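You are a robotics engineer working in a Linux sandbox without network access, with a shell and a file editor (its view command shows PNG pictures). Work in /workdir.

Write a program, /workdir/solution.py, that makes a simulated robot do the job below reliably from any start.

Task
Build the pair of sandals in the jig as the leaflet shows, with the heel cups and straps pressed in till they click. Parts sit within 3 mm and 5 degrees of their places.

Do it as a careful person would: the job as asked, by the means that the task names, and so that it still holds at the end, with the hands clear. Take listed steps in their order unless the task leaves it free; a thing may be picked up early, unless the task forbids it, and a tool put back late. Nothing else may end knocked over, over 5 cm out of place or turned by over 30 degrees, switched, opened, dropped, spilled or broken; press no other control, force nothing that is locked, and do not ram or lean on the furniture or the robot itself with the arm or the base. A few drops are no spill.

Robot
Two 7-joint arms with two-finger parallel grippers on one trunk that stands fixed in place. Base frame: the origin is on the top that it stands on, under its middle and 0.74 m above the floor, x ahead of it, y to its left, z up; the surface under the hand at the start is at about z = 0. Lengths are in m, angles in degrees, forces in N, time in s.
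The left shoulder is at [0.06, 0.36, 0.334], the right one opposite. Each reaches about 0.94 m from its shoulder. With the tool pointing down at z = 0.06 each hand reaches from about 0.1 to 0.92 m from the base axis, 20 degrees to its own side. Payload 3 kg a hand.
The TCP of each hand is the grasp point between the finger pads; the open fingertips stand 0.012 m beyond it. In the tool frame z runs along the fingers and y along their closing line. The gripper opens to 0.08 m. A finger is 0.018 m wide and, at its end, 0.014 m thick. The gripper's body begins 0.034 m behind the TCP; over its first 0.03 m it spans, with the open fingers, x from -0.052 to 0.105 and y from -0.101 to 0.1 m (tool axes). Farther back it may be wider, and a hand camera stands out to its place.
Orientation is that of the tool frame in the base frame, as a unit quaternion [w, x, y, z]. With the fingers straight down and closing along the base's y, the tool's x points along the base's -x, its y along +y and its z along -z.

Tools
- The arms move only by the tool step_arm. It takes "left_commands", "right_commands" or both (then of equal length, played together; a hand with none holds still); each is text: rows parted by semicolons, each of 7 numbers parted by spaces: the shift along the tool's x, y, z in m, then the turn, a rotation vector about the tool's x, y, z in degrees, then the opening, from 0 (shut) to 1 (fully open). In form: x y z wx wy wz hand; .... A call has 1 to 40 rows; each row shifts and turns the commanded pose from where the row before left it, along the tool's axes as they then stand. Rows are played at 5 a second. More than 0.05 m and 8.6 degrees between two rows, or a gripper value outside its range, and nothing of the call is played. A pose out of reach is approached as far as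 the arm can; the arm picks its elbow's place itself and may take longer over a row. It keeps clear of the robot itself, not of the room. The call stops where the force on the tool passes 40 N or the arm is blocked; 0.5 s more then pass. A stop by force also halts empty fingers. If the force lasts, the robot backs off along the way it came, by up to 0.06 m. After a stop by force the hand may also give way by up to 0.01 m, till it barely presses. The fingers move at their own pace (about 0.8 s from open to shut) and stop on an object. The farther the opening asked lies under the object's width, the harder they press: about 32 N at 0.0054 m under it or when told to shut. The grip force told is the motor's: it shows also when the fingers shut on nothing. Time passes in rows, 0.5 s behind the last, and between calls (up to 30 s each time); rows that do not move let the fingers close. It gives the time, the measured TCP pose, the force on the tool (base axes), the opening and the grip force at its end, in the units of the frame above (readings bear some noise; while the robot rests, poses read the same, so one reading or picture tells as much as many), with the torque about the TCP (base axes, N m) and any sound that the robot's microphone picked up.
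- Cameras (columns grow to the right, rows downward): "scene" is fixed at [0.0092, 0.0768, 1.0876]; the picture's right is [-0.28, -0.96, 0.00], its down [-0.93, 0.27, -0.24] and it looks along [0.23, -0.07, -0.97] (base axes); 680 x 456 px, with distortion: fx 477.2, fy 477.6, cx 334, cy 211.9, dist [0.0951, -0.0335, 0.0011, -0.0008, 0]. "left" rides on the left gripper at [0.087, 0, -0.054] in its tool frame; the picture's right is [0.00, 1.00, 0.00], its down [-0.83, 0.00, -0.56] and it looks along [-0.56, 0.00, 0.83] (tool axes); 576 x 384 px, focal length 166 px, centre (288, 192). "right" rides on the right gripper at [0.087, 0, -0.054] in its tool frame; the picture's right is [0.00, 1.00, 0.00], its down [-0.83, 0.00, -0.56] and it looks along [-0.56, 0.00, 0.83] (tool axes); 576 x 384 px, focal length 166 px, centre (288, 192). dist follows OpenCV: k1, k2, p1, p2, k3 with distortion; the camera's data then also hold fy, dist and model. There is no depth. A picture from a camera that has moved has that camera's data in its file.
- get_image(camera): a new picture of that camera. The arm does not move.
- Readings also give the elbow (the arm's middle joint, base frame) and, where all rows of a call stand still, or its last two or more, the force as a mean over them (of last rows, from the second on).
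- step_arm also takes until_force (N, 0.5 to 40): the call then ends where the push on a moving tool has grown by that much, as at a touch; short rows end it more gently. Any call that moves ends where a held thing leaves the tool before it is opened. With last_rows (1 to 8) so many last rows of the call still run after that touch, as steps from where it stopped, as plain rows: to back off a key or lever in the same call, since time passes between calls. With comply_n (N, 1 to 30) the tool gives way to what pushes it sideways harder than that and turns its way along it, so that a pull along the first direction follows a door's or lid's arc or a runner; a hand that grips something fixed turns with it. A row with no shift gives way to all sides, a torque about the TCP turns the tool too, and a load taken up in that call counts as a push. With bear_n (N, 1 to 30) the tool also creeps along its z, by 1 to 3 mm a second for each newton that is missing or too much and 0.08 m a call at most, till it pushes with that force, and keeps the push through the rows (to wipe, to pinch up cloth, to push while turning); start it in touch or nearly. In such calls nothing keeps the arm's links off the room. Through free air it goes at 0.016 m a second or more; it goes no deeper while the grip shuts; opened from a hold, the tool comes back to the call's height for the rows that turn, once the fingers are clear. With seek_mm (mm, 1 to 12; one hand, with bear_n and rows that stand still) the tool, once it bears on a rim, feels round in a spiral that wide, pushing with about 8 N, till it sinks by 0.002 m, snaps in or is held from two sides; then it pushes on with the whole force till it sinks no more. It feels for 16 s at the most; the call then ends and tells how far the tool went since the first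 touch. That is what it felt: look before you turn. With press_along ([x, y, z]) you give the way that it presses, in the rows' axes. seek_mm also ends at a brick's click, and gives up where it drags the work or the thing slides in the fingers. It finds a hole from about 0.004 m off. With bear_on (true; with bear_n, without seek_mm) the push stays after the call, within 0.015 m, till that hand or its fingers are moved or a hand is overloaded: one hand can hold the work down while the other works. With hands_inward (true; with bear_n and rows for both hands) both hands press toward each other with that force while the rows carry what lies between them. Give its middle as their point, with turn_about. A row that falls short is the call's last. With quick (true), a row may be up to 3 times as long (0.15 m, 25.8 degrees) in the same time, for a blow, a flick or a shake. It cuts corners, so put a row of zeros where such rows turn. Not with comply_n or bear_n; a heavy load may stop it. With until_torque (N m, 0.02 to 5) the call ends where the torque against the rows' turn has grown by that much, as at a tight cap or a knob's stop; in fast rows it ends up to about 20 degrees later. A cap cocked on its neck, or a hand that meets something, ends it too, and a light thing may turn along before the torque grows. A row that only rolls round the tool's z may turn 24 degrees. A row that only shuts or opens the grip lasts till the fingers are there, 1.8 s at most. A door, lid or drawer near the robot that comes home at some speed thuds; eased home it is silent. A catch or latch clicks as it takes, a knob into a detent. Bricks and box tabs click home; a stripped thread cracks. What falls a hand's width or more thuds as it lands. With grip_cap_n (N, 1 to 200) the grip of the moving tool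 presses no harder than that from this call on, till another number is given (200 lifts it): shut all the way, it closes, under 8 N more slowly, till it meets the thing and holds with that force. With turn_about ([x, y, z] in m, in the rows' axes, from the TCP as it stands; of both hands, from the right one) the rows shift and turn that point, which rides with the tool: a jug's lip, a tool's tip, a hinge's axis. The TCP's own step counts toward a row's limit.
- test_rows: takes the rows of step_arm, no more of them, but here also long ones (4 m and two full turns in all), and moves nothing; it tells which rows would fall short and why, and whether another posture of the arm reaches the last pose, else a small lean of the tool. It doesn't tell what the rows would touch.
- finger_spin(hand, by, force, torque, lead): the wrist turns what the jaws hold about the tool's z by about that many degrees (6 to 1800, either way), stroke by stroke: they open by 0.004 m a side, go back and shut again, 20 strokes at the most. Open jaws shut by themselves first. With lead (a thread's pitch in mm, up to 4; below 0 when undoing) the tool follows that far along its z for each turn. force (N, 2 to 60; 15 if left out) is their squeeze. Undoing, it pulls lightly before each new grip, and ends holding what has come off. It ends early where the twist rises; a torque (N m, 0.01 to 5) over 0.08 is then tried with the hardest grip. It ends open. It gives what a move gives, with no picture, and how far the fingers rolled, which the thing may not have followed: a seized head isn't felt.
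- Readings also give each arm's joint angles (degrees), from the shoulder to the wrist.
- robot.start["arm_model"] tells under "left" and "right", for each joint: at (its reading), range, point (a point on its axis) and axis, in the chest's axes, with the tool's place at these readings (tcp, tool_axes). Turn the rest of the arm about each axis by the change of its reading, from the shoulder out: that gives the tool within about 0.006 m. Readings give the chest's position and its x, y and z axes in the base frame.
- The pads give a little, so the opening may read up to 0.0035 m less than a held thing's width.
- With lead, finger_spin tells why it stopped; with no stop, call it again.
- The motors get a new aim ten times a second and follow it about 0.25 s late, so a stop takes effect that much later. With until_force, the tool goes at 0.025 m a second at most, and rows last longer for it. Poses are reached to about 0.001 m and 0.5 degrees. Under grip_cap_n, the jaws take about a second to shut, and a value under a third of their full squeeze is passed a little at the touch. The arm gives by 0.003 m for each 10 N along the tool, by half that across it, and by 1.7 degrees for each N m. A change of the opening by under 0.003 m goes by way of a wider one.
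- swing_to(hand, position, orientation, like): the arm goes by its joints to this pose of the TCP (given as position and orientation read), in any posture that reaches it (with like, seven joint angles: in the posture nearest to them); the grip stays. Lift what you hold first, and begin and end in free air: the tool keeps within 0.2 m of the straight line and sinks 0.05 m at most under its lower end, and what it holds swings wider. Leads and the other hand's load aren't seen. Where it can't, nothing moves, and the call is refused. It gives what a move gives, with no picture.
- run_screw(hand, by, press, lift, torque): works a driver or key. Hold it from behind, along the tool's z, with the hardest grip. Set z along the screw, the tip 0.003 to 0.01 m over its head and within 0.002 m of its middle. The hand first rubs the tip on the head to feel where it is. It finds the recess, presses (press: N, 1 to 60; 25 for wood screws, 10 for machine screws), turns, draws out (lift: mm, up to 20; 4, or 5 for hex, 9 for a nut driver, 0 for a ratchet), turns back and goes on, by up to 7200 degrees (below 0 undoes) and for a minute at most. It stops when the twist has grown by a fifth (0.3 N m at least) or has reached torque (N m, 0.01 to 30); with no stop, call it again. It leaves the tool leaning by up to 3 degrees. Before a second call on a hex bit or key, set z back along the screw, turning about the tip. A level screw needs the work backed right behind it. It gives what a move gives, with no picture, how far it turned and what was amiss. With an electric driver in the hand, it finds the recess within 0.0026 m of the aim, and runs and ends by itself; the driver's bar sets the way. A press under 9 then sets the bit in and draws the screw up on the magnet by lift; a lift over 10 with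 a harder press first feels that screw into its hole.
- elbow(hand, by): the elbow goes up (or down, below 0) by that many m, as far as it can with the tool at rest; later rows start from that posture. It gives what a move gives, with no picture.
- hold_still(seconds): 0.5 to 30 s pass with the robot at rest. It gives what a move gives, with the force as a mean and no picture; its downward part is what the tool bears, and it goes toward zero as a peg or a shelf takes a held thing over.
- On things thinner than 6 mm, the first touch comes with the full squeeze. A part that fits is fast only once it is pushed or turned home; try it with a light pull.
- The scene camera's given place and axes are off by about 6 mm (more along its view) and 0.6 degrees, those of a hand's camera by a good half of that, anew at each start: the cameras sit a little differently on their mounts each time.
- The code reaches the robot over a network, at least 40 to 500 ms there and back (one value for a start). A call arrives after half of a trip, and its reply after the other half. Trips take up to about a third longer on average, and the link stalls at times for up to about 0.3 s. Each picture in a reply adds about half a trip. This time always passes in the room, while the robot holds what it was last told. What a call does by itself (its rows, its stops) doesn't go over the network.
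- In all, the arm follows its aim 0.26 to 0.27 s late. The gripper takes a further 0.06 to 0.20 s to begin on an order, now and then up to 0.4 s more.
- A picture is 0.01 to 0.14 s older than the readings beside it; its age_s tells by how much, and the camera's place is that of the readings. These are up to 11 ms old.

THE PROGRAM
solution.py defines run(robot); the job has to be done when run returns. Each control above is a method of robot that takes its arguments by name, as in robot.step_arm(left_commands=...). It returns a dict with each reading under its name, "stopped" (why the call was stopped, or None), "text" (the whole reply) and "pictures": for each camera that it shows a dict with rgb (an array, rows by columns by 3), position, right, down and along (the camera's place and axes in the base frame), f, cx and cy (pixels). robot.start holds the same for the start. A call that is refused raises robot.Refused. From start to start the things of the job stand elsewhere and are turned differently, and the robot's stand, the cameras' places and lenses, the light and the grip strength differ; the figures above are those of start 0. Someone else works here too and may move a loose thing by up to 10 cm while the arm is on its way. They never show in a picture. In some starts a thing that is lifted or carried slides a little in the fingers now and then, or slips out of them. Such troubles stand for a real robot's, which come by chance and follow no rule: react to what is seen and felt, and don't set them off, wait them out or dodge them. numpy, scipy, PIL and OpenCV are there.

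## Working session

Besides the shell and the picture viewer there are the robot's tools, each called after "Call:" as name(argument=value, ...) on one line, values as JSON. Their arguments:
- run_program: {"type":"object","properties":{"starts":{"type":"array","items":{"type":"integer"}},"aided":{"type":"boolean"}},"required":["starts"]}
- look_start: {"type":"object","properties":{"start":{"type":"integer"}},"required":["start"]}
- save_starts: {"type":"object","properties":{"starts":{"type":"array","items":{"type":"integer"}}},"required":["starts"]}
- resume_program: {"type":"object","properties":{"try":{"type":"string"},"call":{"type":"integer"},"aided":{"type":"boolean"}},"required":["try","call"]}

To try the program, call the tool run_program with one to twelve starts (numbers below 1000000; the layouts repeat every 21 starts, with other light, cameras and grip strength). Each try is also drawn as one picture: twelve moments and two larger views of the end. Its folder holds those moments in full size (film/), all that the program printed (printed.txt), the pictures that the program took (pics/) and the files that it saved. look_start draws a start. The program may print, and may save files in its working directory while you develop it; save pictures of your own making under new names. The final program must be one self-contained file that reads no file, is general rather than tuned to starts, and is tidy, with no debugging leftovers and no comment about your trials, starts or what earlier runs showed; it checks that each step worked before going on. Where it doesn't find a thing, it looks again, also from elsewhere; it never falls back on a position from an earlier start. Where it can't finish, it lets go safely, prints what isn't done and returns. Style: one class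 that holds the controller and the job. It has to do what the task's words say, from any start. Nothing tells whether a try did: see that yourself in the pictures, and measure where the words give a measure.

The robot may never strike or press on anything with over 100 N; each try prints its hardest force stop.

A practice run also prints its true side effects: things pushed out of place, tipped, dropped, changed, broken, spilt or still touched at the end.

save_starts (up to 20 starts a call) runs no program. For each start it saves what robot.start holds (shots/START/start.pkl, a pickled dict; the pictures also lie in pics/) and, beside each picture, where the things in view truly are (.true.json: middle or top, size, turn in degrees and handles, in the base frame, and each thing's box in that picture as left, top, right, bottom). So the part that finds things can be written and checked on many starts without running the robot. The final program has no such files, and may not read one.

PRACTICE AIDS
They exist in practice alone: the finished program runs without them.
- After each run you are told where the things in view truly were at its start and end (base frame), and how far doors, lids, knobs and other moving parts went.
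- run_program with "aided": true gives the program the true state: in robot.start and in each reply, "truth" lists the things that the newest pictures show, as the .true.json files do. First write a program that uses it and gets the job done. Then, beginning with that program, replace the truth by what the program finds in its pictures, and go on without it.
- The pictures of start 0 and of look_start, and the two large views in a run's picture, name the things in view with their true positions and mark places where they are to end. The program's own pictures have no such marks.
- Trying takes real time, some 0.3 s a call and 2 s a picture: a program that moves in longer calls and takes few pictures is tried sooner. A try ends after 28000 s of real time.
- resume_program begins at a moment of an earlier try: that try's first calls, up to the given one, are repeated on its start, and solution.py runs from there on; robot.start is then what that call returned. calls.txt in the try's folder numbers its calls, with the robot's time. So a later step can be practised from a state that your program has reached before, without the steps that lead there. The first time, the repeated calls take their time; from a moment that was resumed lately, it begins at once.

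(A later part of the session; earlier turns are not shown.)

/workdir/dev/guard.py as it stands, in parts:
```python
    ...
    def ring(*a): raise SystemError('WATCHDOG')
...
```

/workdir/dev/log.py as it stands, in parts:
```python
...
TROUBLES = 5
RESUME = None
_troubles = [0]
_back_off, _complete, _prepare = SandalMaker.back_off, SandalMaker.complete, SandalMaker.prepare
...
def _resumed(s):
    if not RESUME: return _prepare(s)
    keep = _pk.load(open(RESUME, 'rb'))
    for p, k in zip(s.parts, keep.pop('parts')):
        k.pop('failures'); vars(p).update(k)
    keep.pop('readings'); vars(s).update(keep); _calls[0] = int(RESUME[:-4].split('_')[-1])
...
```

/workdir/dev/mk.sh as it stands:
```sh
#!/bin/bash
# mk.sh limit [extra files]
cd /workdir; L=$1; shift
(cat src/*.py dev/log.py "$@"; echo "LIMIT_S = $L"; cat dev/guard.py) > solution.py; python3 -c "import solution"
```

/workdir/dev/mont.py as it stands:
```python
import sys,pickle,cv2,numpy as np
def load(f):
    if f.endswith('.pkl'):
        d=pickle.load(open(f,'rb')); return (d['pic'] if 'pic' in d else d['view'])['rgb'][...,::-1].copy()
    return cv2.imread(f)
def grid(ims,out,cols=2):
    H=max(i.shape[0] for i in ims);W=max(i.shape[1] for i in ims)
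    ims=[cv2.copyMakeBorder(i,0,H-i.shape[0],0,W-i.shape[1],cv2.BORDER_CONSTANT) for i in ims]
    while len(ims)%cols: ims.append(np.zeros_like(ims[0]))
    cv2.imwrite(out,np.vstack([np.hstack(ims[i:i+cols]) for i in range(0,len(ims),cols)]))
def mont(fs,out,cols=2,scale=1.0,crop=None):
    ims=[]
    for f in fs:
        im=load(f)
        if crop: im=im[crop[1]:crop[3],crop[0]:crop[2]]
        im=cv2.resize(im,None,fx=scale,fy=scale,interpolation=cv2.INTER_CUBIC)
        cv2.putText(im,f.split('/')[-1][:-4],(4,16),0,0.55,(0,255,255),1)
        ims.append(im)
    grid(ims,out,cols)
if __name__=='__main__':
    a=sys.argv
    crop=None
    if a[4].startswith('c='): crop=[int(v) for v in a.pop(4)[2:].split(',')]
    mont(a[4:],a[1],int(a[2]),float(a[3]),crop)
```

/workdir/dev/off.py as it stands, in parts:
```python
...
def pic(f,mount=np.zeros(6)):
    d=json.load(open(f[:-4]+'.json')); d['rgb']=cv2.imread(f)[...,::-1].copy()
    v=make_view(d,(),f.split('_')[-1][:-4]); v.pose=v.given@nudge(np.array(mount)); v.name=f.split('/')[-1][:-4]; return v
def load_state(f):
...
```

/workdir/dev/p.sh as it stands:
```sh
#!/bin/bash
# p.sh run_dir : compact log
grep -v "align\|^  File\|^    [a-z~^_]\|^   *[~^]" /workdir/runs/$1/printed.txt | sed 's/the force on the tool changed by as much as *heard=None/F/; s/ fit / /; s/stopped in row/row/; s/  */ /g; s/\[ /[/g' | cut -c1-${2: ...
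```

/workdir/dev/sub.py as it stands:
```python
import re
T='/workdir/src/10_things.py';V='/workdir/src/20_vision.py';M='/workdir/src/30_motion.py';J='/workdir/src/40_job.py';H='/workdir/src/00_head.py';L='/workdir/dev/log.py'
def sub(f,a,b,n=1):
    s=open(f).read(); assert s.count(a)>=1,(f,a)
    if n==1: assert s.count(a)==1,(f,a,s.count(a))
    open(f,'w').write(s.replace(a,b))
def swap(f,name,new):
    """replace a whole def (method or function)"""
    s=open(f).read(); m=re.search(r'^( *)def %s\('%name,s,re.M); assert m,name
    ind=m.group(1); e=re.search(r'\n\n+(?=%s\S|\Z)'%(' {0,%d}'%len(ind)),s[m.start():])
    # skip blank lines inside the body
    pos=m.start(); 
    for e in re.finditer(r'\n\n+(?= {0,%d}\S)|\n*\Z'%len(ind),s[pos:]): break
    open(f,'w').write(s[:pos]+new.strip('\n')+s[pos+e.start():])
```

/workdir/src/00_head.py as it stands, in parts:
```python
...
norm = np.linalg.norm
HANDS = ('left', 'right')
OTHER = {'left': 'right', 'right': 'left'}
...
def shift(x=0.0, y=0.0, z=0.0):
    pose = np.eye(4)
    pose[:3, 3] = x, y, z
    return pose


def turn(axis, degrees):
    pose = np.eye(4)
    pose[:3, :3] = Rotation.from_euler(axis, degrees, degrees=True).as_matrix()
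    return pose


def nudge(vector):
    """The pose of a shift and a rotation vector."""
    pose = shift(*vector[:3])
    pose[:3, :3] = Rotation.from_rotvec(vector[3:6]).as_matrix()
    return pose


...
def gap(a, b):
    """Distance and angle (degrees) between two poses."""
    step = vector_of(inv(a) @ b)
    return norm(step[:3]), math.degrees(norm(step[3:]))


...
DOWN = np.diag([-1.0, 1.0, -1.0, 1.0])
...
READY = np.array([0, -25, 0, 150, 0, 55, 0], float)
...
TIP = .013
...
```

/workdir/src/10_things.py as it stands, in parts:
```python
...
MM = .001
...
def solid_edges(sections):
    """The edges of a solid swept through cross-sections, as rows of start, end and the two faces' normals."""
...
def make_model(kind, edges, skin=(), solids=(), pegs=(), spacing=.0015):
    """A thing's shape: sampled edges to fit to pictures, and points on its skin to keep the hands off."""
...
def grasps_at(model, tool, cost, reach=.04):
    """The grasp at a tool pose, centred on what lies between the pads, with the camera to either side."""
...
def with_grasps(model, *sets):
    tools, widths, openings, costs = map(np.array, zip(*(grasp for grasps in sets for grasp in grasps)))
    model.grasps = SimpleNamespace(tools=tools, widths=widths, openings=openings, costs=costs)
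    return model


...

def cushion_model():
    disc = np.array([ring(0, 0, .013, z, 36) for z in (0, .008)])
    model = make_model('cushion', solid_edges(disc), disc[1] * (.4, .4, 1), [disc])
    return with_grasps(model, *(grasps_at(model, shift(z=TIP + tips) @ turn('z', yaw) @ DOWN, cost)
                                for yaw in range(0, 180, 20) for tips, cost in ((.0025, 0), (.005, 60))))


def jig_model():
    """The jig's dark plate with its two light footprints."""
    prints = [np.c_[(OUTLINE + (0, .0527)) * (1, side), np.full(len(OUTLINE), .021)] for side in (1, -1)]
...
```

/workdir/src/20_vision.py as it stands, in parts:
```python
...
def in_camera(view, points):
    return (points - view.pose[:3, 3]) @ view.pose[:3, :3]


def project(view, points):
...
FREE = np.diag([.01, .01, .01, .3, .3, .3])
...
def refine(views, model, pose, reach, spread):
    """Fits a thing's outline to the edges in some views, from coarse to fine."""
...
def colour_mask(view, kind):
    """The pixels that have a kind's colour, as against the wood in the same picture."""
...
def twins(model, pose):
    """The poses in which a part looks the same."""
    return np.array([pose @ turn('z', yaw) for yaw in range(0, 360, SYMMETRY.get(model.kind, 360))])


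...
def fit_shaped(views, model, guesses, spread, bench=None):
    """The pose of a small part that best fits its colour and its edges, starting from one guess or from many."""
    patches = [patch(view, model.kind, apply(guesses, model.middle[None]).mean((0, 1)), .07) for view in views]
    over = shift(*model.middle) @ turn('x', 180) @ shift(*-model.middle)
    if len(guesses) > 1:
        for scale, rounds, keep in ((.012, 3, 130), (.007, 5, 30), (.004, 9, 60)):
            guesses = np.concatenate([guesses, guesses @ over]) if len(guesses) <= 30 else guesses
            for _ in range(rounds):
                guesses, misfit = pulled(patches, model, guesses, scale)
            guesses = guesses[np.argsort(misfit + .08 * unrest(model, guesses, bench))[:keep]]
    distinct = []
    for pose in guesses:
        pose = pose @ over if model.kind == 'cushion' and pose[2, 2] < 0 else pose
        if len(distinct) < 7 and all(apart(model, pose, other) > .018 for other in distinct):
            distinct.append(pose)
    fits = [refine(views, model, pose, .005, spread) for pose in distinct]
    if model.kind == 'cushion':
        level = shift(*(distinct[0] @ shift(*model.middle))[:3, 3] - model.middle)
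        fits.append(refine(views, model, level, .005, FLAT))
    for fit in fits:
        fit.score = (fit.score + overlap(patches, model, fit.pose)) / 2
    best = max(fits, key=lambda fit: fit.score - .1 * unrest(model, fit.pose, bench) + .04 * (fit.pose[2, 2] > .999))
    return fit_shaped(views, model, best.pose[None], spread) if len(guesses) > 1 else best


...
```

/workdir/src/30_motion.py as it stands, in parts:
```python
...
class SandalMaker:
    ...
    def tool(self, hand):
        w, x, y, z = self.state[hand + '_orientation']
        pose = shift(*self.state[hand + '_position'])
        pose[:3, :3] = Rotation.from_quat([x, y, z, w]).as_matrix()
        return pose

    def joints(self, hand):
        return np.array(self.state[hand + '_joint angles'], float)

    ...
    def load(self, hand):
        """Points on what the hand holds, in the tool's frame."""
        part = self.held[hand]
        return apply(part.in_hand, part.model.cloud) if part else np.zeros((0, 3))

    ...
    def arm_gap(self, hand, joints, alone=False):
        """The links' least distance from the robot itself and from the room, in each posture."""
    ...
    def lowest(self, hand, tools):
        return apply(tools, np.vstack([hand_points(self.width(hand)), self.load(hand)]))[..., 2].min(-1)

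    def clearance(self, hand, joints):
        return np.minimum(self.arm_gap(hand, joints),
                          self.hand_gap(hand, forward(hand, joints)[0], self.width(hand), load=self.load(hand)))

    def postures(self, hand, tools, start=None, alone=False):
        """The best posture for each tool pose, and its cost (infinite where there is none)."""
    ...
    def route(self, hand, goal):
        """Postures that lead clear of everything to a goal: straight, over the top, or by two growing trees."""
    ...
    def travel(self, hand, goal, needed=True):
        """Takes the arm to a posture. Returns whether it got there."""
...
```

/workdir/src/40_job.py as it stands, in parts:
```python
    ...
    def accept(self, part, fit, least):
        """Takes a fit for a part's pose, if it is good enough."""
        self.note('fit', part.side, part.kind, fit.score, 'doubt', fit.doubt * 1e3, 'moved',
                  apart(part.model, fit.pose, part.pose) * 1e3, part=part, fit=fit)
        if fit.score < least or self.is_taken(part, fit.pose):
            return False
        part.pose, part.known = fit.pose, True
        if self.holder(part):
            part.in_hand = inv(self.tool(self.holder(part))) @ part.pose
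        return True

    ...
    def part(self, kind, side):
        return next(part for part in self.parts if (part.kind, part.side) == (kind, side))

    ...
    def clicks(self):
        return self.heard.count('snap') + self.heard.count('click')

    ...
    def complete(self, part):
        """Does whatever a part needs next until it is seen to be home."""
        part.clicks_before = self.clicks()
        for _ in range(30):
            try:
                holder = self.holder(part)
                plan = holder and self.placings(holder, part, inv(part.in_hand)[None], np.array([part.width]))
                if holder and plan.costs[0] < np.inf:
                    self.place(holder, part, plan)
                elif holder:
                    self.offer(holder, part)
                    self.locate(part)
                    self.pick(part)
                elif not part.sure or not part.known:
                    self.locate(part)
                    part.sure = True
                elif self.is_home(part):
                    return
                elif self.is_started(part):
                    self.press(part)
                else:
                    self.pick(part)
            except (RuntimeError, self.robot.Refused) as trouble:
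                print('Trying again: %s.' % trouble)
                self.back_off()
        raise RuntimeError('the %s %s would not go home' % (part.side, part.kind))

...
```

View /workdir/v/a.png

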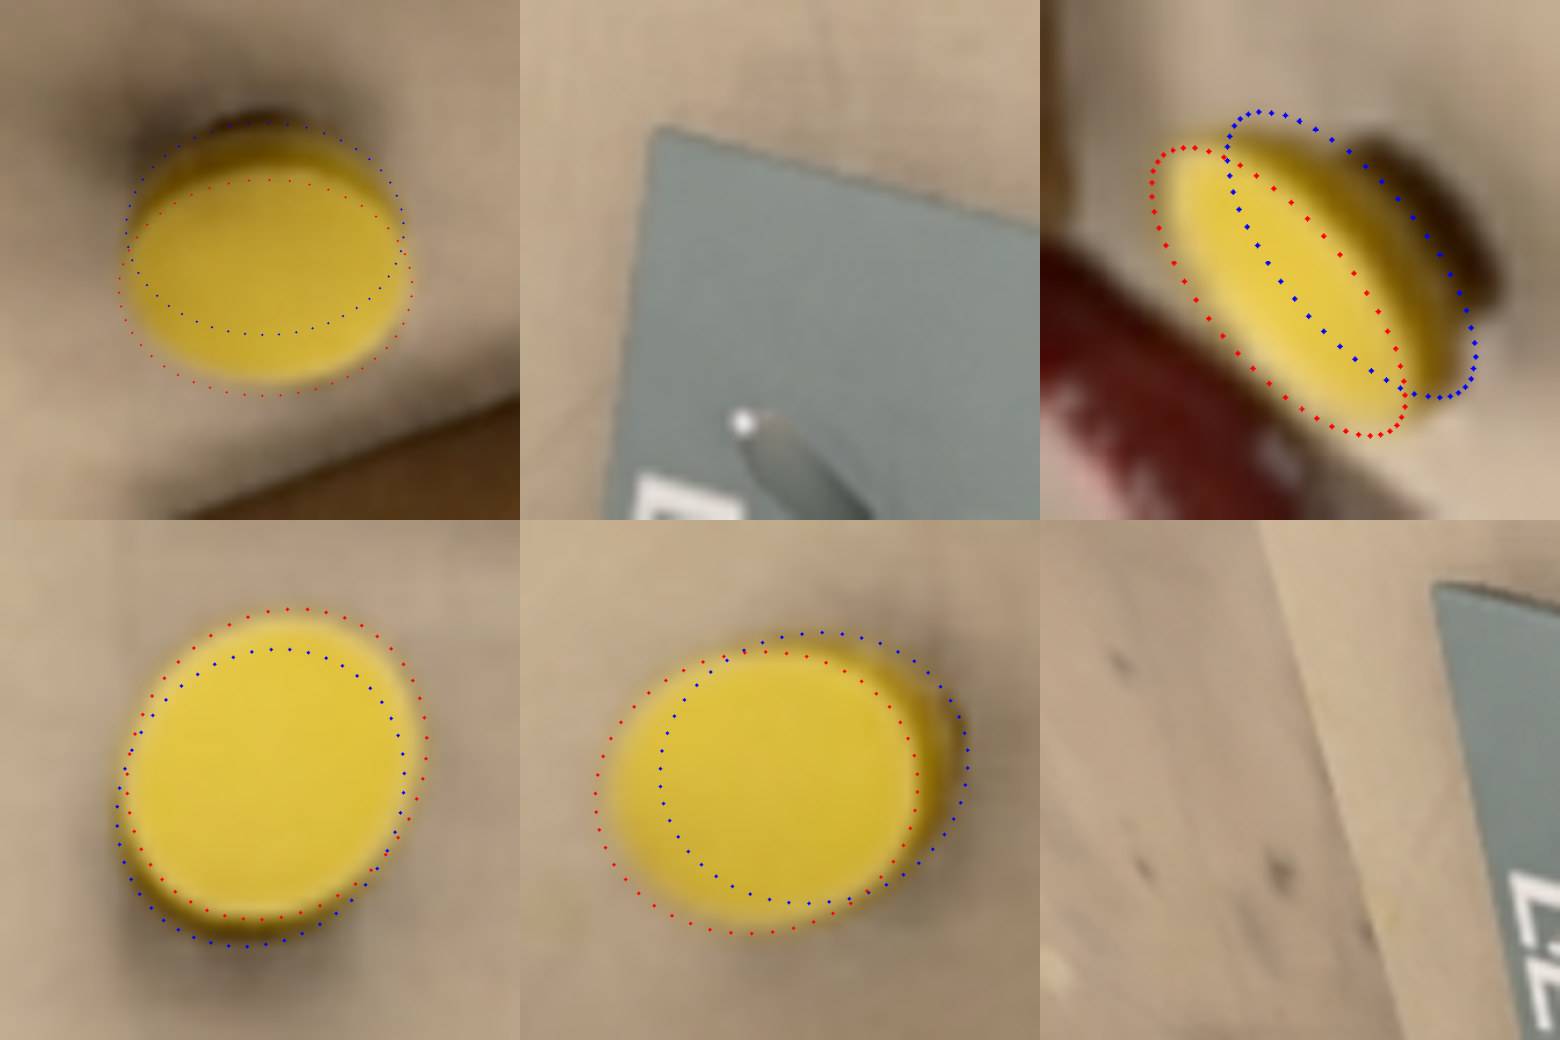

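```bash
cd /workdir; export OMP_NUM_THREADS=1 OPENBLAS_NUM_THREADS=1; cat > /tmp/c2.py <<'E'
exec(open('dev/off.py').read())
import re
from scipy.optimize import minimize
data=[]
for run in ['017_start8','017_start2','017_start3']:
    line=[l for l in open('runs/%s/printed.txt'%run) if 'calibrated' in l][0]
    arrs=[np.array(a.split(),float) for a in re.findall(r'\[([^\]]*)\]',line)]
    jig=nudge(arrs[1]); mo={'left':arrs[2],'right':arrs[3]}
    fs=sorted(glob.glob('runs/%s/pics/*_left.png'%run)+glob.glob('runs/%s/pics/*_right.png'%run))
    for f in fs:
        n=int(f.split('/')[-1][:3])
        if n>{'017_start8':253,'017_start2':260,'017_start3':330}[run]: continue
        v=pic(f,mo[f.split('_')[-1][:-4]])
        for s in (1,-1):
            pose=jig@shift(-.115,.155*s,.017)
            c=pose[:3,3]+[0,0,.004]; d=norm(c-v.pose[:3,3]); px=project(v,c)
            if d<.26 and in_camera(v,c)[2]>.05 and (px>30).all() and (px<v.size-30).all():
                mask=colour_mask(v,'cushion'); a=mask[int(px[1])-3:int(px[1])+4,int(px[0])-3:int(px[0])+4].mean()
                if a>.9: data.append((v,pose,d))
print(len(data), [round(d[2],2) for d in data])
def model(p):
    r0,z1,r,z2,r3,z3=np.array(p)*MM
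    disc=np.array([ring(0,0,a,z,36) for a,z in ((r0,0),(r,z1),(r,z2),(r3,z3))])
    return make_model('cushion',solid_edges(disc),disc[-1]*(.4,.4,1),[disc])
def cost(p):
    m=model(p); tot=0;n=0
    for v,pose,d in data:
        f=refine([v],m,pose,.002,np.diag([.0007,.0007,.0004,.001,.001,.001])); t=f.terms
        tot+=(t.weights*np.minimum((t.offsets*d/166*1e3)**2,1)).sum()/t.weights.sum(); n+=1
    return tot/n
p=np.array([11.5,2,13,6.5,8,8.3])
print(cost([12.99,.01,13,7.99,12.9,8]),cost(p))
for it in range(3):
    for i in range(6):
        best=min((cost(p+np.eye(6)[i]*d*(3 if i==4 else 1)),d) for d in (-.5/(it+1),0,.5/(it+1))); p=p+np.eye(6)[i]*best[1]*(3 if i==4 else 1)
    print(p,best[0],flush=True)
m=model(p)
for v,pose,d in data[::3]:
    f=refine([v],m,pose,.003,FREE); print(round(d,2),round(f.score,2),(f.pose[:3,3]-pose[:3,3])*1e3, np.degrees(np.arccos(f.pose[2,2])).round(1))
E
timeout 550 python3 /tmp/c2.py
```

```text
76 [np.float64(0.23), np.float64(0.26), np.float64(0.25), np.float64(0.24), np.float64(0.15), np.float64(0.14), np.float64(0.14), np.float64(0.15), np.float64(0.15), np.float64(0.14), np.float64(0.14), np.float64(0.15), np.float64(0.14), np.float64(0.15), np.float64(0.15), np.float64(0.14), np.float64(0.15), np.float64(0.15), np.float64(0.14), np.float64(0.15), np.float64(0.15), np.float64(0.14), np.float64(0.15), np.float64(0.12), np.float64(0.2), np.float64(0.26), np.float64(0.25), np.float64(0.15), np.float64(0.14), np.float64(0.15), np.float64(0.15), np.float64(0.14), np.float64(0.14), np.float64(0.15), np.float64(0.15), np.float64(0.14), np.float64(0.14), np.float64(0.15), np.float64(0.14), np.float64(0.14), np.float64(0.15), np.float64(0.15), np.float64(0.13), np.float64(0.14), np.float64(0.15), np.float64(0.15), np.float64(0.14), np.float64(0.16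), np.float64(0.18), np.float64(0.22), np.float64(0.24), np.float64(0.24), np.float64(0.15), np.float64(0.14), np.float64(0.14), np.float64(0.14), np.float64(0.16), np.float64(0.15), np.float64(0.15), np.float64(0.15), np.float64(0.14), np.float64(0.15), np.float64(0.26), np.float64(0.19), np.float64(0.23), np.float64(0.23), np.float64(0.22), np.float64(0.23), np.float64(0.23), np.float64(0.23), np.float64(0.23), np.float64(0.23), np.float64(0.23), np.float64(0.23), np.float64(0.23), np.float64(0.24)]
0.294220007203293 0.27943172546790135
[12.   1.5 13.   7.   6.5  7.8] 0.1507511467320189
[11.75  1.5  13.    7.    5.75  7.55] 0.14838999038058645
[11.58  1.5  13.    7.    5.25  7.38] 0.14675181402183787
0.23 0.93 [-0.03  2.19 -5.69] 12.6
0.24 0.91 [ 0.92  4.99 -8.62] 11.8
0.14 0.94 [ 0.14  0.38 -1.41] 1.5
0.14 0.91 [-0.28 -1.19 -1.61] 1.8
0.14 0.94 [-0.42  0.85 -1.63] 2.4
0.14 0.9 [-0.43 -1.05 -1.46] 1.6
0.14 0.94 [ 0.    0.48 -1.35] 1.7
0.14 0.94 [-0.17 -0.78 -1.45] 1.3
0.2 0.9 [-0.83  4.76 -6.8 ] 11.4
0.15 0.92 [-0.01  1.11 -1.48] 2.4
0.15 0.92 [-0.57 -1.69 -1.9 ] 1.7
0.15 0.89 [-0.36 -0.91 -1.13] 1.1
0.14 0.92 [-0.28  0.45 -1.15] 1.4
0.14 0.9 [-0.09 -1.4  -1.46] 1.2
0.13 0.93 [-0.39  0.29 -1.19] 1.3
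0.15 0.91 [-0.28 -1.16 -1.38] 1.3
0.18 0.88 [-0.55  2.92 -6.18] 11.0
0.24 0.88 [ 1.13 -1.55 -5.91] 11.1
0.14 0.93 [ 0.13  0.68 -1.1 ] 1.4
0.15 0.92 [ 0.55 -1.3  -1.27] 1.5
0.14 0.93 [ 0.38  0.84 -1.47] 1.8
0.19 0.84 [-0.91 -1.71 -1.01] 1.0
0.22 0.57 [-1.05  0.05 -0.88] 2.9
0.23 0.76 [-2.17 -1.55 -5.05] 2.5
0.23 0.77 [-1.92 -1.41 -4.66] 3.0
0.24 0.51 [ 0.05 -0.43 -0.54] 1.5
```

```bash
cd /workdir; export OMP_NUM_THREADS=1 OPENBLAS_NUM_THREADS=1; python3 - <<'E'
exec(open('dev/sub.py').read())
swap(T,'cushion_model','''
def cushion_model():
    """A disc with a chamfer below and a low dome."""
    disc = np.array([ring(0, 0, radius, z, 36) for radius, z in MM * np.array(
        [(11.5, 0), (12.8, 1.5), (12.8, 6.8), (6, 7.8)])])
    model = make_model('cushion', solid_edges(disc), (), [disc])
    return with_grasps(model, *(grasps_at(model, shift(z=TIP + tips) @ turn('z', yaw) @ DOWN, cost)
                                for yaw in range(0, 180, 20) for tips, cost in ((.003, 0), (.005, 60))))
''')
sub(V,"    if model.kind == 'cushion':\n        level","    if model.kind == 'cushion' and spread is FREE:\n        level")
sub(J,"        part.pose, part.known = fit.pose, True\n","        part.pose = min(twins(part.model, fit.pose), key=lambda pose: gap(pose, part.pose)[1])\n        part.known = True\n")
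E
cat > /tmp/p1.py <<'E'
exec(open('dev/off.py').read())
s=load_state('runs/017_start2/state_220.pkl')
for h in HANDS: print(h,s.joints(h),s.tool(h)[:3,3],s.tool(h)[:3,2],'clear',s.clearance(h,s.joints(h)[None])*1e3,s.arm_gap(h,s.joints(h)[None])*1e3,'low',s.lowest(h,s.tool(h)), s.refused[h])
rests = READY + np.array([(out, lean, 0, bend, 0, 0, 0) for out in (-15, 0, 12) for lean, bend in ((0, 0), (-15, -5))])
for h in HANDS:
    print(s.clearance(h,rests)*1e3)
    for r in rests[:3]:
        t=time.time(); p=s.route(h,r); print(h,None if p is None else len(p),time.time()-t)
E
python3 /tmp/p1.py
```

```text
left [  37.6   58.5   32.    53.1  -17.3  106.2 -115.1] [ 0.43 -0.18  0.19] [-0.39  0.39 -0.84] clear [39.68] [48.19] low 0.15660587990454797 [[inf inf inf inf inf inf inf]]
right [ 33.4   9.3  11.  153.8  -6.3  17.   53.1] [ 0.35 -0.07  0.08] [ 0. -0. -1.] clear [30.34] [39.81] low 0.07027972119453223 [[inf inf inf inf inf inf inf]]
[126.74 137.7  126.74 137.7  126.74 137.7 ]
left 3 0.20437240600585938
left 2 0.10514140129089355
left 2 0.10598301887512207
[ 53.72  72.13 -21.28   2.29 -45.92 -23.41]
right None 3.263688087463379
right None 3.0847651958465576
right 4 1.5339560508728027
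```

```bash
cd /workdir; export OMP_NUM_THREADS=1 OPENBLAS_NUM_THREADS=1; python3 - <<'E'
exec(open('dev/sub.py').read())
swap(M,'park','''
    def rest(self, hand):
        """Takes an arm to a resting posture. Returns whether there was a way."""
        rests = READY + np.array([(out, lean, 0, bend, 0, 0, 0) for out in (-15, 0, 12)
                                  for lean, bend in ((0, 0), (-15, -5))])
        rest = rests[np.argmax(np.minimum(self.clearance(hand, rests), .04))]
        return np.abs(rest - self.joints(hand)).max() < 10 or self.travel(hand, rest, needed=False)

    def park(self, hand):
        """Takes an arm out of the other's way, and the other first where that one bars the way."""
        if not (self.rest(hand) or self.rest(OTHER[hand]) and self.rest(hand)):
            raise RuntimeError('the %s arm finds no way back' % hand)
''')
sub(J,"        part.clicks_before = self.clicks()\n","        part.clicks_before = self.clicks()\n        self.refused = {hand: postures[:1] for hand, postures in self.refused.items()}\n")
sub(L,"""    if not RESUME: return _prepare(s)
    keep = _pk.load(open(RESUME, 'rb'))
""","""    if s.state['time_s'] < 5: return _prepare(s)
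    import glob
    def miss(f):
        r = _pk.load(open(f, 'rb')).get('readings')
        return 1e9 if r is None else sum(np.abs(np.array(r[h + '_joint angles']) - s.joints(h)).max() for h in HANDS) + .1 * abs(r['time_s'] - s.state['time_s'])
    RESUME = min(glob.glob('/workdir/runs/*/state_*.pkl'), key=miss); print('resuming', RESUME, miss(RESUME))
    keep = _pk.load(open(RESUME, 'rb'))
""")
sub(L,"RESUME = None\n","")
E
dev/mk.sh 1500
```

```text
(no output)
```

Call:
resume_program(try="017_start8", call=211)

```text
start 8: the program ran to its end; ended at 742 s after 238 calls; force stops 0; side effects: none; picture: runs/018_start8/film.png
truly, at the start (base frame, m): left sandal outsole middle [0.412, 0.365, 0.02], turned 0.0 degrees; left sandal midsole middle [0.412, 0.17, 0.022], turned 0.0 degrees; left sandal footbed middle [0.412, 0.268, 0.02], turned 0.0 degrees; heel cushion middle [0.252, 0.145, 0.021], turned -90.0 degrees; right sandal outsole middle [0.412, -0.385, 0.02], turned 0.0 degrees; right sandal midsole middle [0.412, -0.19, 0.022], turned 0.0 degrees; right sandal footbed middle [0.412, -0.288, 0.02], turned 0.0 degrees; heel cushion middle [0.252, -0.165, 0.021], turned -90.0 degrees; heel cup middle [0.169, -0.01, 0.025], turned -167.0 degrees; instep strap middle [0.174, 0.193, 0.01], turned -74.0 degrees; toe strap middle [0.243, 0.427, 0.023], turned 93.0 degrees; heel cup middle [0.188, -0.289, 0.025], turned 19.0 degrees; instep strap middle [0.189, -0.147, 0.03], turned -130.0 degrees; toe strap middle [0.242, -0.484, 0.023], turned 118.0 degrees; sandal leaflet middle [0.637, -0.01, 0.133], turned -90.0 degrees; sandal jig middle [0.367, -0.01, 0.03], turned -90.0 degrees
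truly, at the end (base frame, m): left sandal outsole middle [0.367, 0.043, 0.024], turned 0.0 degrees; left sandal midsole middle [0.367, 0.043, 0.032], turned 0.0 degrees; left sandal footbed middle [0.367, 0.042, 0.039], turned 0.0 degrees; heel cushion middle [0.304, 0.041, 0.04], turned -72.0 degrees; right sandal outsole middle [0.368, -0.061, 0.024], turned 0.0 degrees; right sandal midsole middle [0.367, -0.063, 0.032], turned 0.0 degrees; right sandal footbed middle [0.367, -0.062, 0.039], turned 0.0 degrees; heel cushion middle [0.304, -0.062, 0.04], turned 56.0 degrees; heel cup middle [0.169, -0.01, 0.025], turned -167.0 degrees; instep strap middle [0.174, 0.193, 0.01], turned -74.0 degrees; heel cup middle [0.188, -0.289, 0.025], turned 19.0 degrees; instep strap middle [0.189, -0.147, 0.03], turned -130.0 degrees; toe strap middle [0.242, -0.484, 0.023], turned 118.0 degrees; sandal leaflet middle [0.637, -0.01, 0.133], turned -90.0 degrees; sandal jig middle [0.367, -0.01, 0.03], turned -90.0 degrees; sandal board middle [0.367, -0.01, 0.015], turned -90.0 degrees
d 0.4978 [-62.4 -51.6  35.7  -0.1  -0.  139.7]
The right cushion is in place.
==== right heel cup from call 397
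  661 c402 f056 fit right heel cup 0.7473 doubt 0.4923 moved 0.6678 [-177.8 -278.7   18.     0.4    0.6   20.1]
  661 c402  pick plan left 211 108.9 onward 27.73 width 0.008057 tool z [-0.5024  0.0927 -0.8597]
  673 c407 f057 fit right heel cup 0.6479 doubt 0.6257 moved 0.5059 [-177.7 -278.9   18.     0.3    0.4   19.6]
      refused c408 swing_to it found no way there; nothing moved [59. 54. 17. 77. 14. 67. 53.]
  676 c409  align [-1.2277  0.8686 -1.1272] 0.1325
      refused c410 swing_to it found no way there; nothing moved [60. 55. 17. 77. 14. 66. 53.]
  678 c411  align [-1.4277  0.8686 -1.2272] 0.2786
      refused c412 swing_to it found no way there; nothing moved [60. 55. 17. 77. 14. 66. 53.]
  679 c413  align [ 0.7723 -0.4314 -0.5272] 0.2786
Trying again: the fingers met something on their way to the heel cup.
      pick:1433 <- complete:1644
  696 c422 f058 fit right heel cup 0.7712 doubt 0.4296 moved 0.447 [-177.8 -278.9   18.    -0.2    0.4   20.1]
  696 c422  pick plan left 205 110.9 onward 34.46 width 0.008057 tool z [-0.4978  0.0852 -0.8631]
  709 c428 f059 fit right heel cup 0.6408 doubt 0.5992 moved 0.3398 [-177.7 -278.8   18.     0.1    0.2   19.6]
      refused c429 swing_to it found no way there; nothing moved [59. 54. 17. 78. 14. 66. 53.]
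  712 c430  align [-2.3817  0.2756 -3.8048] 0.3206
      refused c431 swing_to it found no way there; nothing moved [59. 55. 17. 78. 14. 65. 53.]
  713 c432  align [-2.2817  0.1756 -3.7048] 0.3206
      refused c433 swing_to it found no way there; nothing moved [59. 55. 17. 78. 14. 65. 53.]
  715 c434  align [-2.3817  0.2756 -3.8048] 0.3206
Trying again: the fingers met something on their way to the heel cup.
      pick:1433 <- complete:1644
  731 c443 f060 fit right heel cup 0.7512 doubt 0.4026 moved 0.5366 [-177.9 -278.6   17.9    0.4    0.5   19.9]
  731 c443  pick plan left 259 111 onward 36.94 width 0.006583 tool z [-0.0103  0.0059 -0.9999]
      refused c447 swing_to it found no way there; nothing moved [ 58.  40.  23. 104. -22.  41. -36.]
      refused c448 swing_to it found no way there; nothing moved [ 58.  40.  23. 104. -22.  41. -36.]
      refused c449 swing_to it found no way there; nothing moved [ 58.  40.  23. 104. -22.  41. -36.]
Trying again: the left arm found no way to its goal.
      travel:1068 <- pick:1424 <- complete:1644
DEV STOP too many troubles
real 362 s, cpu 63 s
```

```bash
cd /workdir; dev/p.sh 018_start8 170 | head -120
```

```text
resuming /workdir/runs/017_start8/state_211.pkl 1.2899999999999963
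The left outsole is in place.
The right outsole is in place.
The left midsole is in place.
The right midsole is in place.
The left footbed is in place.
The right footbed is in place.
==== left cushion from call 211
 359 c211 pick plan right 12 65.57 onward 45.06 width 0.0256 tool z [0.001 0.0015 -1. ]
 381 c218 f001 left cushion 0.755 doubt 1.026 moved 1.133 [-114. 156.1 15.7 0.1 -0.1 1.1]
 386 c221 gripped right 0.0244 0.0256 [-0.0002 -0.0009 -0.0001 -0.0007 0.0004 -0.0004] [-0.8, 0.0, -0.4]
 390 c224 f002 left cushion 0.7574 doubt 2.73 moved 1.091 [-114.2 156.5 79.7 0.9 -0.8 1.1]
 400 c231 f003 left cushion 0.7779 doubt 0.7498 moved 1.229 [-61.9 50.6 59.1 -1. -0. 19.7]
 400 c231 f004 left footbed 0.8997 doubt 0.1784 moved 0.7738 [0.9 52. 35.9 -0.1 0. -0.1]
 404 c234 f005 left cushion 0.7818 doubt 0.7556 moved 1.042 [-62.2 50.7 44.1 -1.3 0.1 19.7]
 404 c234 f006 left footbed 0.8983 doubt 0.2085 moved 0.1509 [0.9 51.9 35.8 -0.1 0. -0.1]
 c235 step_arm stopped=row 5 (right hand): F
 407 c235 lowered row 5 (right hand): 3.564 [-0.2, -0.5, 0.0] 
 410 c239 f007 left cushion 0.8269 doubt 0.55 moved 0.2533 [-62. 51.1 35.8 -0.1 0.1 19.9]
The left cushion is in place.
==== right cushion from call 239
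 410 c239 pick plan left 24 77.17 onward 45.39 width 0.0256 tool z [0.001 -0.0026 -1. ]
 421 c243 f008 right cushion 0.8035 doubt 0.9744 moved 0.4933 [-114.4 -154.5 15.7 -0.1 -0. 0. ]
 426 c246 gripped left 0.0243 0.0256 [-0.0003 0.0002 0.0004 0.0044 0.0015 -0.0014] [0.1, 0.2, -1.1]
 430 c249 f009 right cushion 0.7746 doubt 2.643 moved 1.246 [-114.7 -153.6 79.9 2.6 0.9 0.1]
 443 c257 f010 right cushion 0.8465 doubt 0.6345 moved 0.6066 [-62.9 -51.5 58.8 0.9 -1.5 159.8]
 443 c257 f011 right footbed 0.8436 doubt 0.1887 moved 1.071 [0.2 -52.1 35.6 0.1 -0.1 -0.2]
 446 c260 f012 right cushion 0.8162 doubt 0.6548 moved 0.8395 [-63.4 -50.5 44. 0.3 -2. 159.9]
 446 c260 f013 right footbed 0.8362 doubt 0.2216 moved 0.2269 [0.4 -52.2 35.6 0.1 -0.1 -0.2]
 449 c263 f014 right cushion 0.7622 doubt 0.7393 moved 0.4104 [-62.9 -51.5 43.2 -0.8 0.5 160. ]
 449 c263 f015 right footbed 0.8229 doubt 0.2292 moved 0.4251 [0.5 -52.5 35.8 0.1 -0.2 -0.2]
 c264 step_arm stopped=row 4 (left hand): the force on the tool changed by as much as w heard=None
 452 c264 lowered row 4 (left hand): 5.367 [-0.3, 0.1, -0.1] 
 455 c269 f016 right cushion 0.7797 doubt 0.7769 moved 0.8431 [-62. -51.5 50.6 -0.7 0.6 160. ]
 455 c269 f017 right footbed 0.8644 doubt 0.196 moved 0.6769 [0.6 -52.1 35.9 0.1 -0.1 -0.3]
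 458 c272 f018 right cushion 0.806 doubt 0.7086 moved 0.6558 [-62.3 -51. 44.4 0.4 -0.3 159.9]
 458 c272 f019 right footbed 0.8847 doubt 0.2136 moved 0.3941 [0.2 -52. 35.8 0.1 -0. -0.3]
 c273 step_arm stopped=row 5 (left hand): the force on the tool changed by as much as w heard=None
 462 c273 lowered row 5 (left hand): 4.73 [-0.3, -0.6, 1.0] 
 470 c280 f020 right cushion 0.8045 doubt 2.515 moved 0.3111 [-62.8 -51.2 51.3 0.8 -0.8 159.9]
 470 c280 f021 right footbed 0.8594 doubt 0.2262 moved 0.3427 [0.2 -52.2 36.1 0. -0.1 -0.3]
 473 c283 f022 right cushion 0.813 doubt 2.912 moved 0.9473 [-62.7 -50.7 44.6 -0.1 -0.3 159.8]
 473 c283 f023 right footbed 0.8726 doubt 0.2508 moved 0.2731 [0.5 -52.1 36. 0. -0. -0.3]
 c284 step_arm stopped=row 4 (left hand): the force on the tool changed by as much as w heard=None
 476 c284 lowered row 4 (left hand): 5.195 [0.0, 0.2, 0.7] 
 refused c287 swing_to it found no way there; nothing moved [8. 4. -47. 158. -106. -4. 5.]
 refused c290 swing_to it found no way there; nothing moved [10. 15. -58. 163. -126. -15. 5.]
 refused c291 swing_to it found no way there; nothing moved [10. 15. -58. 163. -126. -15. 5.]
Trying again: the left arm found no way to its goal.
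 travel:1068 <- set_down:1512 <- place:1557 <- complete:1631
 502 c300 f024 right cushion 0.8271 doubt 0.6639 moved 1.481 [-62.3 -51.9 58. -0.4 1. 159.9]
 502 c300 f025 right footbed 0.8695 doubt 0.1697 moved 0.2217 [0.3 -52. 36. 0.1 -0.1 -0.3]
 505 c303 f026 right cushion 0.7903 doubt 0.6959 moved 0.6323 [-62.6 -50.8 44. -0.1 -1.2 159.8]
 505 c303 f027 right footbed 0.8892 doubt 0.1949 moved 0.2216 [0.2 -51.9 35.9 0.1 -0. -0.3]
 c304 step_arm stopped=row 5 (left hand): the force on the tool changed by as much as w heard=None
 509 c304 lowered row 5 (left hand): 4.455 [-0.2, 0.0, 0.9] 
 514 c309 f028 right cushion 0.815 doubt 0.6637 moved 0.6433 [-62.9 -51.6 50.9 0.2 -2.1 159.9]
 514 c309 f029 right footbed 0.8535 doubt 0.2037 moved 0.5775 [0.4 -52.2 35.9 0.1 -0.1 -0.2]
 517 c312 f030 right cushion 0.7784 doubt 0.7302 moved 0.3657 [-62.7 -50.8 44.2 -0.2 -0.4 159.9]
 517 c312 f031 right footbed 0.8818 doubt 0.2175 moved 0.2215 [0.4 -52.1 35.8 0.1 -0.1 -0.2]
 c313 step_arm stopped=row 5 (left hand): the force on the tool changed by as much as w heard=None
 520 c313 lowered row 5 (left hand): 4.366 [0.4, -1.0, 0.1] 
 527 c319 f032 right cushion 0.8268 doubt 0.8992 moved 0.6393 [-62.1 -51.3 50.6 -0.4 0.1 159.9]
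 527 c319 f033 right footbed 0.8083 doubt 0.2484 moved 0.7215 [0.8 -52.4 36. -0. -0.1 -0.4]
 532 c324 f034 right cushion 0.8006 doubt 1.298 moved 1.639 [-62.7 -49.7 44.7 -0.2 -0.9 159.9]
 532 c324 f035 right footbed 0.8064 doubt 0.2549 moved 0.5333 [0.6 -52.2 35.7 0. -0.1 -0.5]
 534 c327 f036 right cushion 0.8281 doubt 1.036 moved 1.402 [-63. -49.9 44.5 -0.1 -1.5 159.4]
 534 c327 f037 right footbed 0.8095 doubt 0.253 moved 0.2537 [0.5 -52.3 35.8 -0. -0.1 -0.5]
 c329 step_arm stopped=row 4 (left hand): the force on the tool changed by as much as w heard=None
 538 c329 lowered row 4 (left hand): 5.723 [-0.8, -0.1, -0.1] 
 c334 step_arm stopped=row 18 (left hand): F
Trying again: the cushion does not go in.
 place:1558 <- complete:1631
 567 c342 f038 right cushion 0.8131 doubt 3 moved 2.256 [-66.8 505.8 -0.2 -0.4 0.2 -1.4]
 567 c342 pick plan left 28 114.6 onward 45.4 width 0.0256 tool z [-0.004 -0.0056 -1. ]
 578 c346 f039 right cushion 0.8497 doubt 0.9538 moved 0.5068 [-67.2 506. -0.1 0. 0.6 138.6]
 583 c349 gripped left 0.0242 0.0256 [-0.0005 0.0009 0.0001 -0.0014 0.0006 -0.0002] [-0.1, -0.4, -0.8]
 590 c352 f040 right cushion 0.8324 doubt 2.813 moved 0.9153 [-67.5 506.6 63.2 -1. 1.7 138.6]
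 606 c361 f041 right cushion 0.8104 doubt 0.6468 moved 1.07 [-62.5 -51.8 58.3 -0.8 1.1 139.6]
 606 c361 f042 right footbed 0.8636 doubt 0.1838 moved 0.5599 [0.8 -52.1 35.9 0.1 -0.1 -0.3]
 608 c364 f043 right cushion 0.7927 doubt 0.6766 moved 1.144 [-62.7 -50.6 44.2 1.2 -2.8 139.6]
 608 c364 f044 right footbed 0.8769 doubt 0.2012 moved 0.2086 [0.7 -52.1 35.8 0.1 -0. -0.3]
 611 c367 f045 right cushion 0.807 doubt 0.6839 moved 0.7675 [-62.5 -51.2 44.3 -0.6 0.8 139.7]
 611 c367 f046 right footbed 0.8712 doubt 0.2035 moved 0.2248 [0.6 -52.2 35.9 0.1 -0.1 -0.4]
 c368 step_arm stopped=row 4 (left hand): the force on the tool changed by as much as w heard=None
 614 c368 lowered row 4 (left hand): 4.425 [0.2, 0.8, 0.2] 
 621 c375 f047 right cushion 0.7891 doubt 0.7653 moved 0.6725 [-61.8 -51.8 50.5 -1.3 1.6 139.7]
 621 c375 f048 right footbed 0.8367 doubt 0.2007 moved 0.6248 [0.9 -52.5 35.9 0.1 -0.2 -0.2]
 625 c379 f049 right cushion 0.7917 doubt 0.7397 moved 0.5069 [-62.6 -51.4 43.3 -0.2 -1. 139.7]
 625 c379 f050 right footbed 0.8332 doubt 0.2226 moved 0.3041 [0.8 -52.4 35.7 0.1 -0.1 -0.2]
 c380 step_arm stopped=row 4 (left hand): the force on the tool changed by as much as w heard=None
 628 c380 lowered row 4 (left hand): 4.67 [0.4, -0.5, 0.6] 
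 639 c388 f051 right cushion 0.8403 doubt 0.8924 moved 0.4385 [-61.8 -52.1 49.8 -0.2 -0.6 139.7]
 639 c388 f052 right footbed 0.8464 doubt 0.25 moved 0.4805 [0.6 -52.4 36. 0. -0.1 -0.3]
 643 c392 f053 right cushion 0.8152 doubt 1.179 moved 0.777 [-61.8 -51.7 43.8 -1.2 0.8 139.7]
 643 c392 f054 right footbed 0.8594 doubt 0.2644 moved 0.3177 [0.8 -52.2 35.8 0. -0. -0.3]
 c393 step_arm stopped=row 5 (left hand): the force on the tool changed by as much as w heard=None
 646 c393 lowered row 5 (left hand): 2.328 [-0.9, 0.8, 1.0] 
 650 c397 f055 right cushion 0.8474 doubt 0.5272 moved 0.4978 [-62.4 -51.6 35.7 -0.1 -0. 139.7]
The right cushion is in place.
==== right heel cup from call 397
 661 c402 f056 right heel cup 0.7473 doubt 0.4923 moved 0.6678 [-177.8 -278.7 18. 0.4 0.6 20.1]
 661 c402 pick plan left 211 108.9 onward 27.73 width 0.008057 tool z [-0.5024 0.0927 -0.8597]
 673 c407 f057 right heel cup 0.6479 doubt 0.6257 moved 0.5059 [-177.7 -278.9 18. 0.3 0.4 19.6]
 refused c408 swing_to it found no way there; nothing moved [59. 54. 17. 77. 14. 67. 53.]
 refused c410 swing_to it found no way there; nothing moved [60. 55. 17. 77. 14. 66. 53.]
 refused c412 swing_to it found no way there; nothing moved [60. 55. 17. 77. 14. 66. 53.]
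Trying again: the fingers met something on their way to the heel cup.
 pick:1433 <- complete:1644
 696 c422 f058 right heel cup 0.7712 doubt 0.4296 moved 0.447 [-177.8 -278.9 18. -0.2 0.4 20.1]
 696 c422 pick plan left 205 110.9 onward 34.46 width 0.008057 tool z [-0.4978 0.0852 -0.8631]
 709 c428 f059 right heel cup 0.6408 doubt 0.5992 moved 0.3398 [-177.7 -278.8 18. 0.1 0.2 19.6]
 refused c429 swing_to it found no way there; nothing moved [59. 54. 17. 78. 14. 66. 53.]
 refused c431 swing_to it found no way there; nothing moved [59. 55. 17. 78. 14. 65. 53.]
 refused c433 swing_to it found no way there; nothing moved [59. 55. 17. 78. 14. 65. 53.]
Trying again: the fingers met something on their way to the heel cup.
 pick:1433 <- complete:1644
 731 c443 f060 right heel cup 0.7512 doubt 0.4026 moved 0.5366 [-177.9 -278.6 17.9 0.4 0.5 19.9]
 731 c443 pick plan left 259 111 onward 36.94 width 0.006583 tool z [-0.0103 0.0059 -0.9999]
 refused c447 swing_to it found no way there; nothing moved [58. 40. 23. 104. -22. 41. -36.]
```

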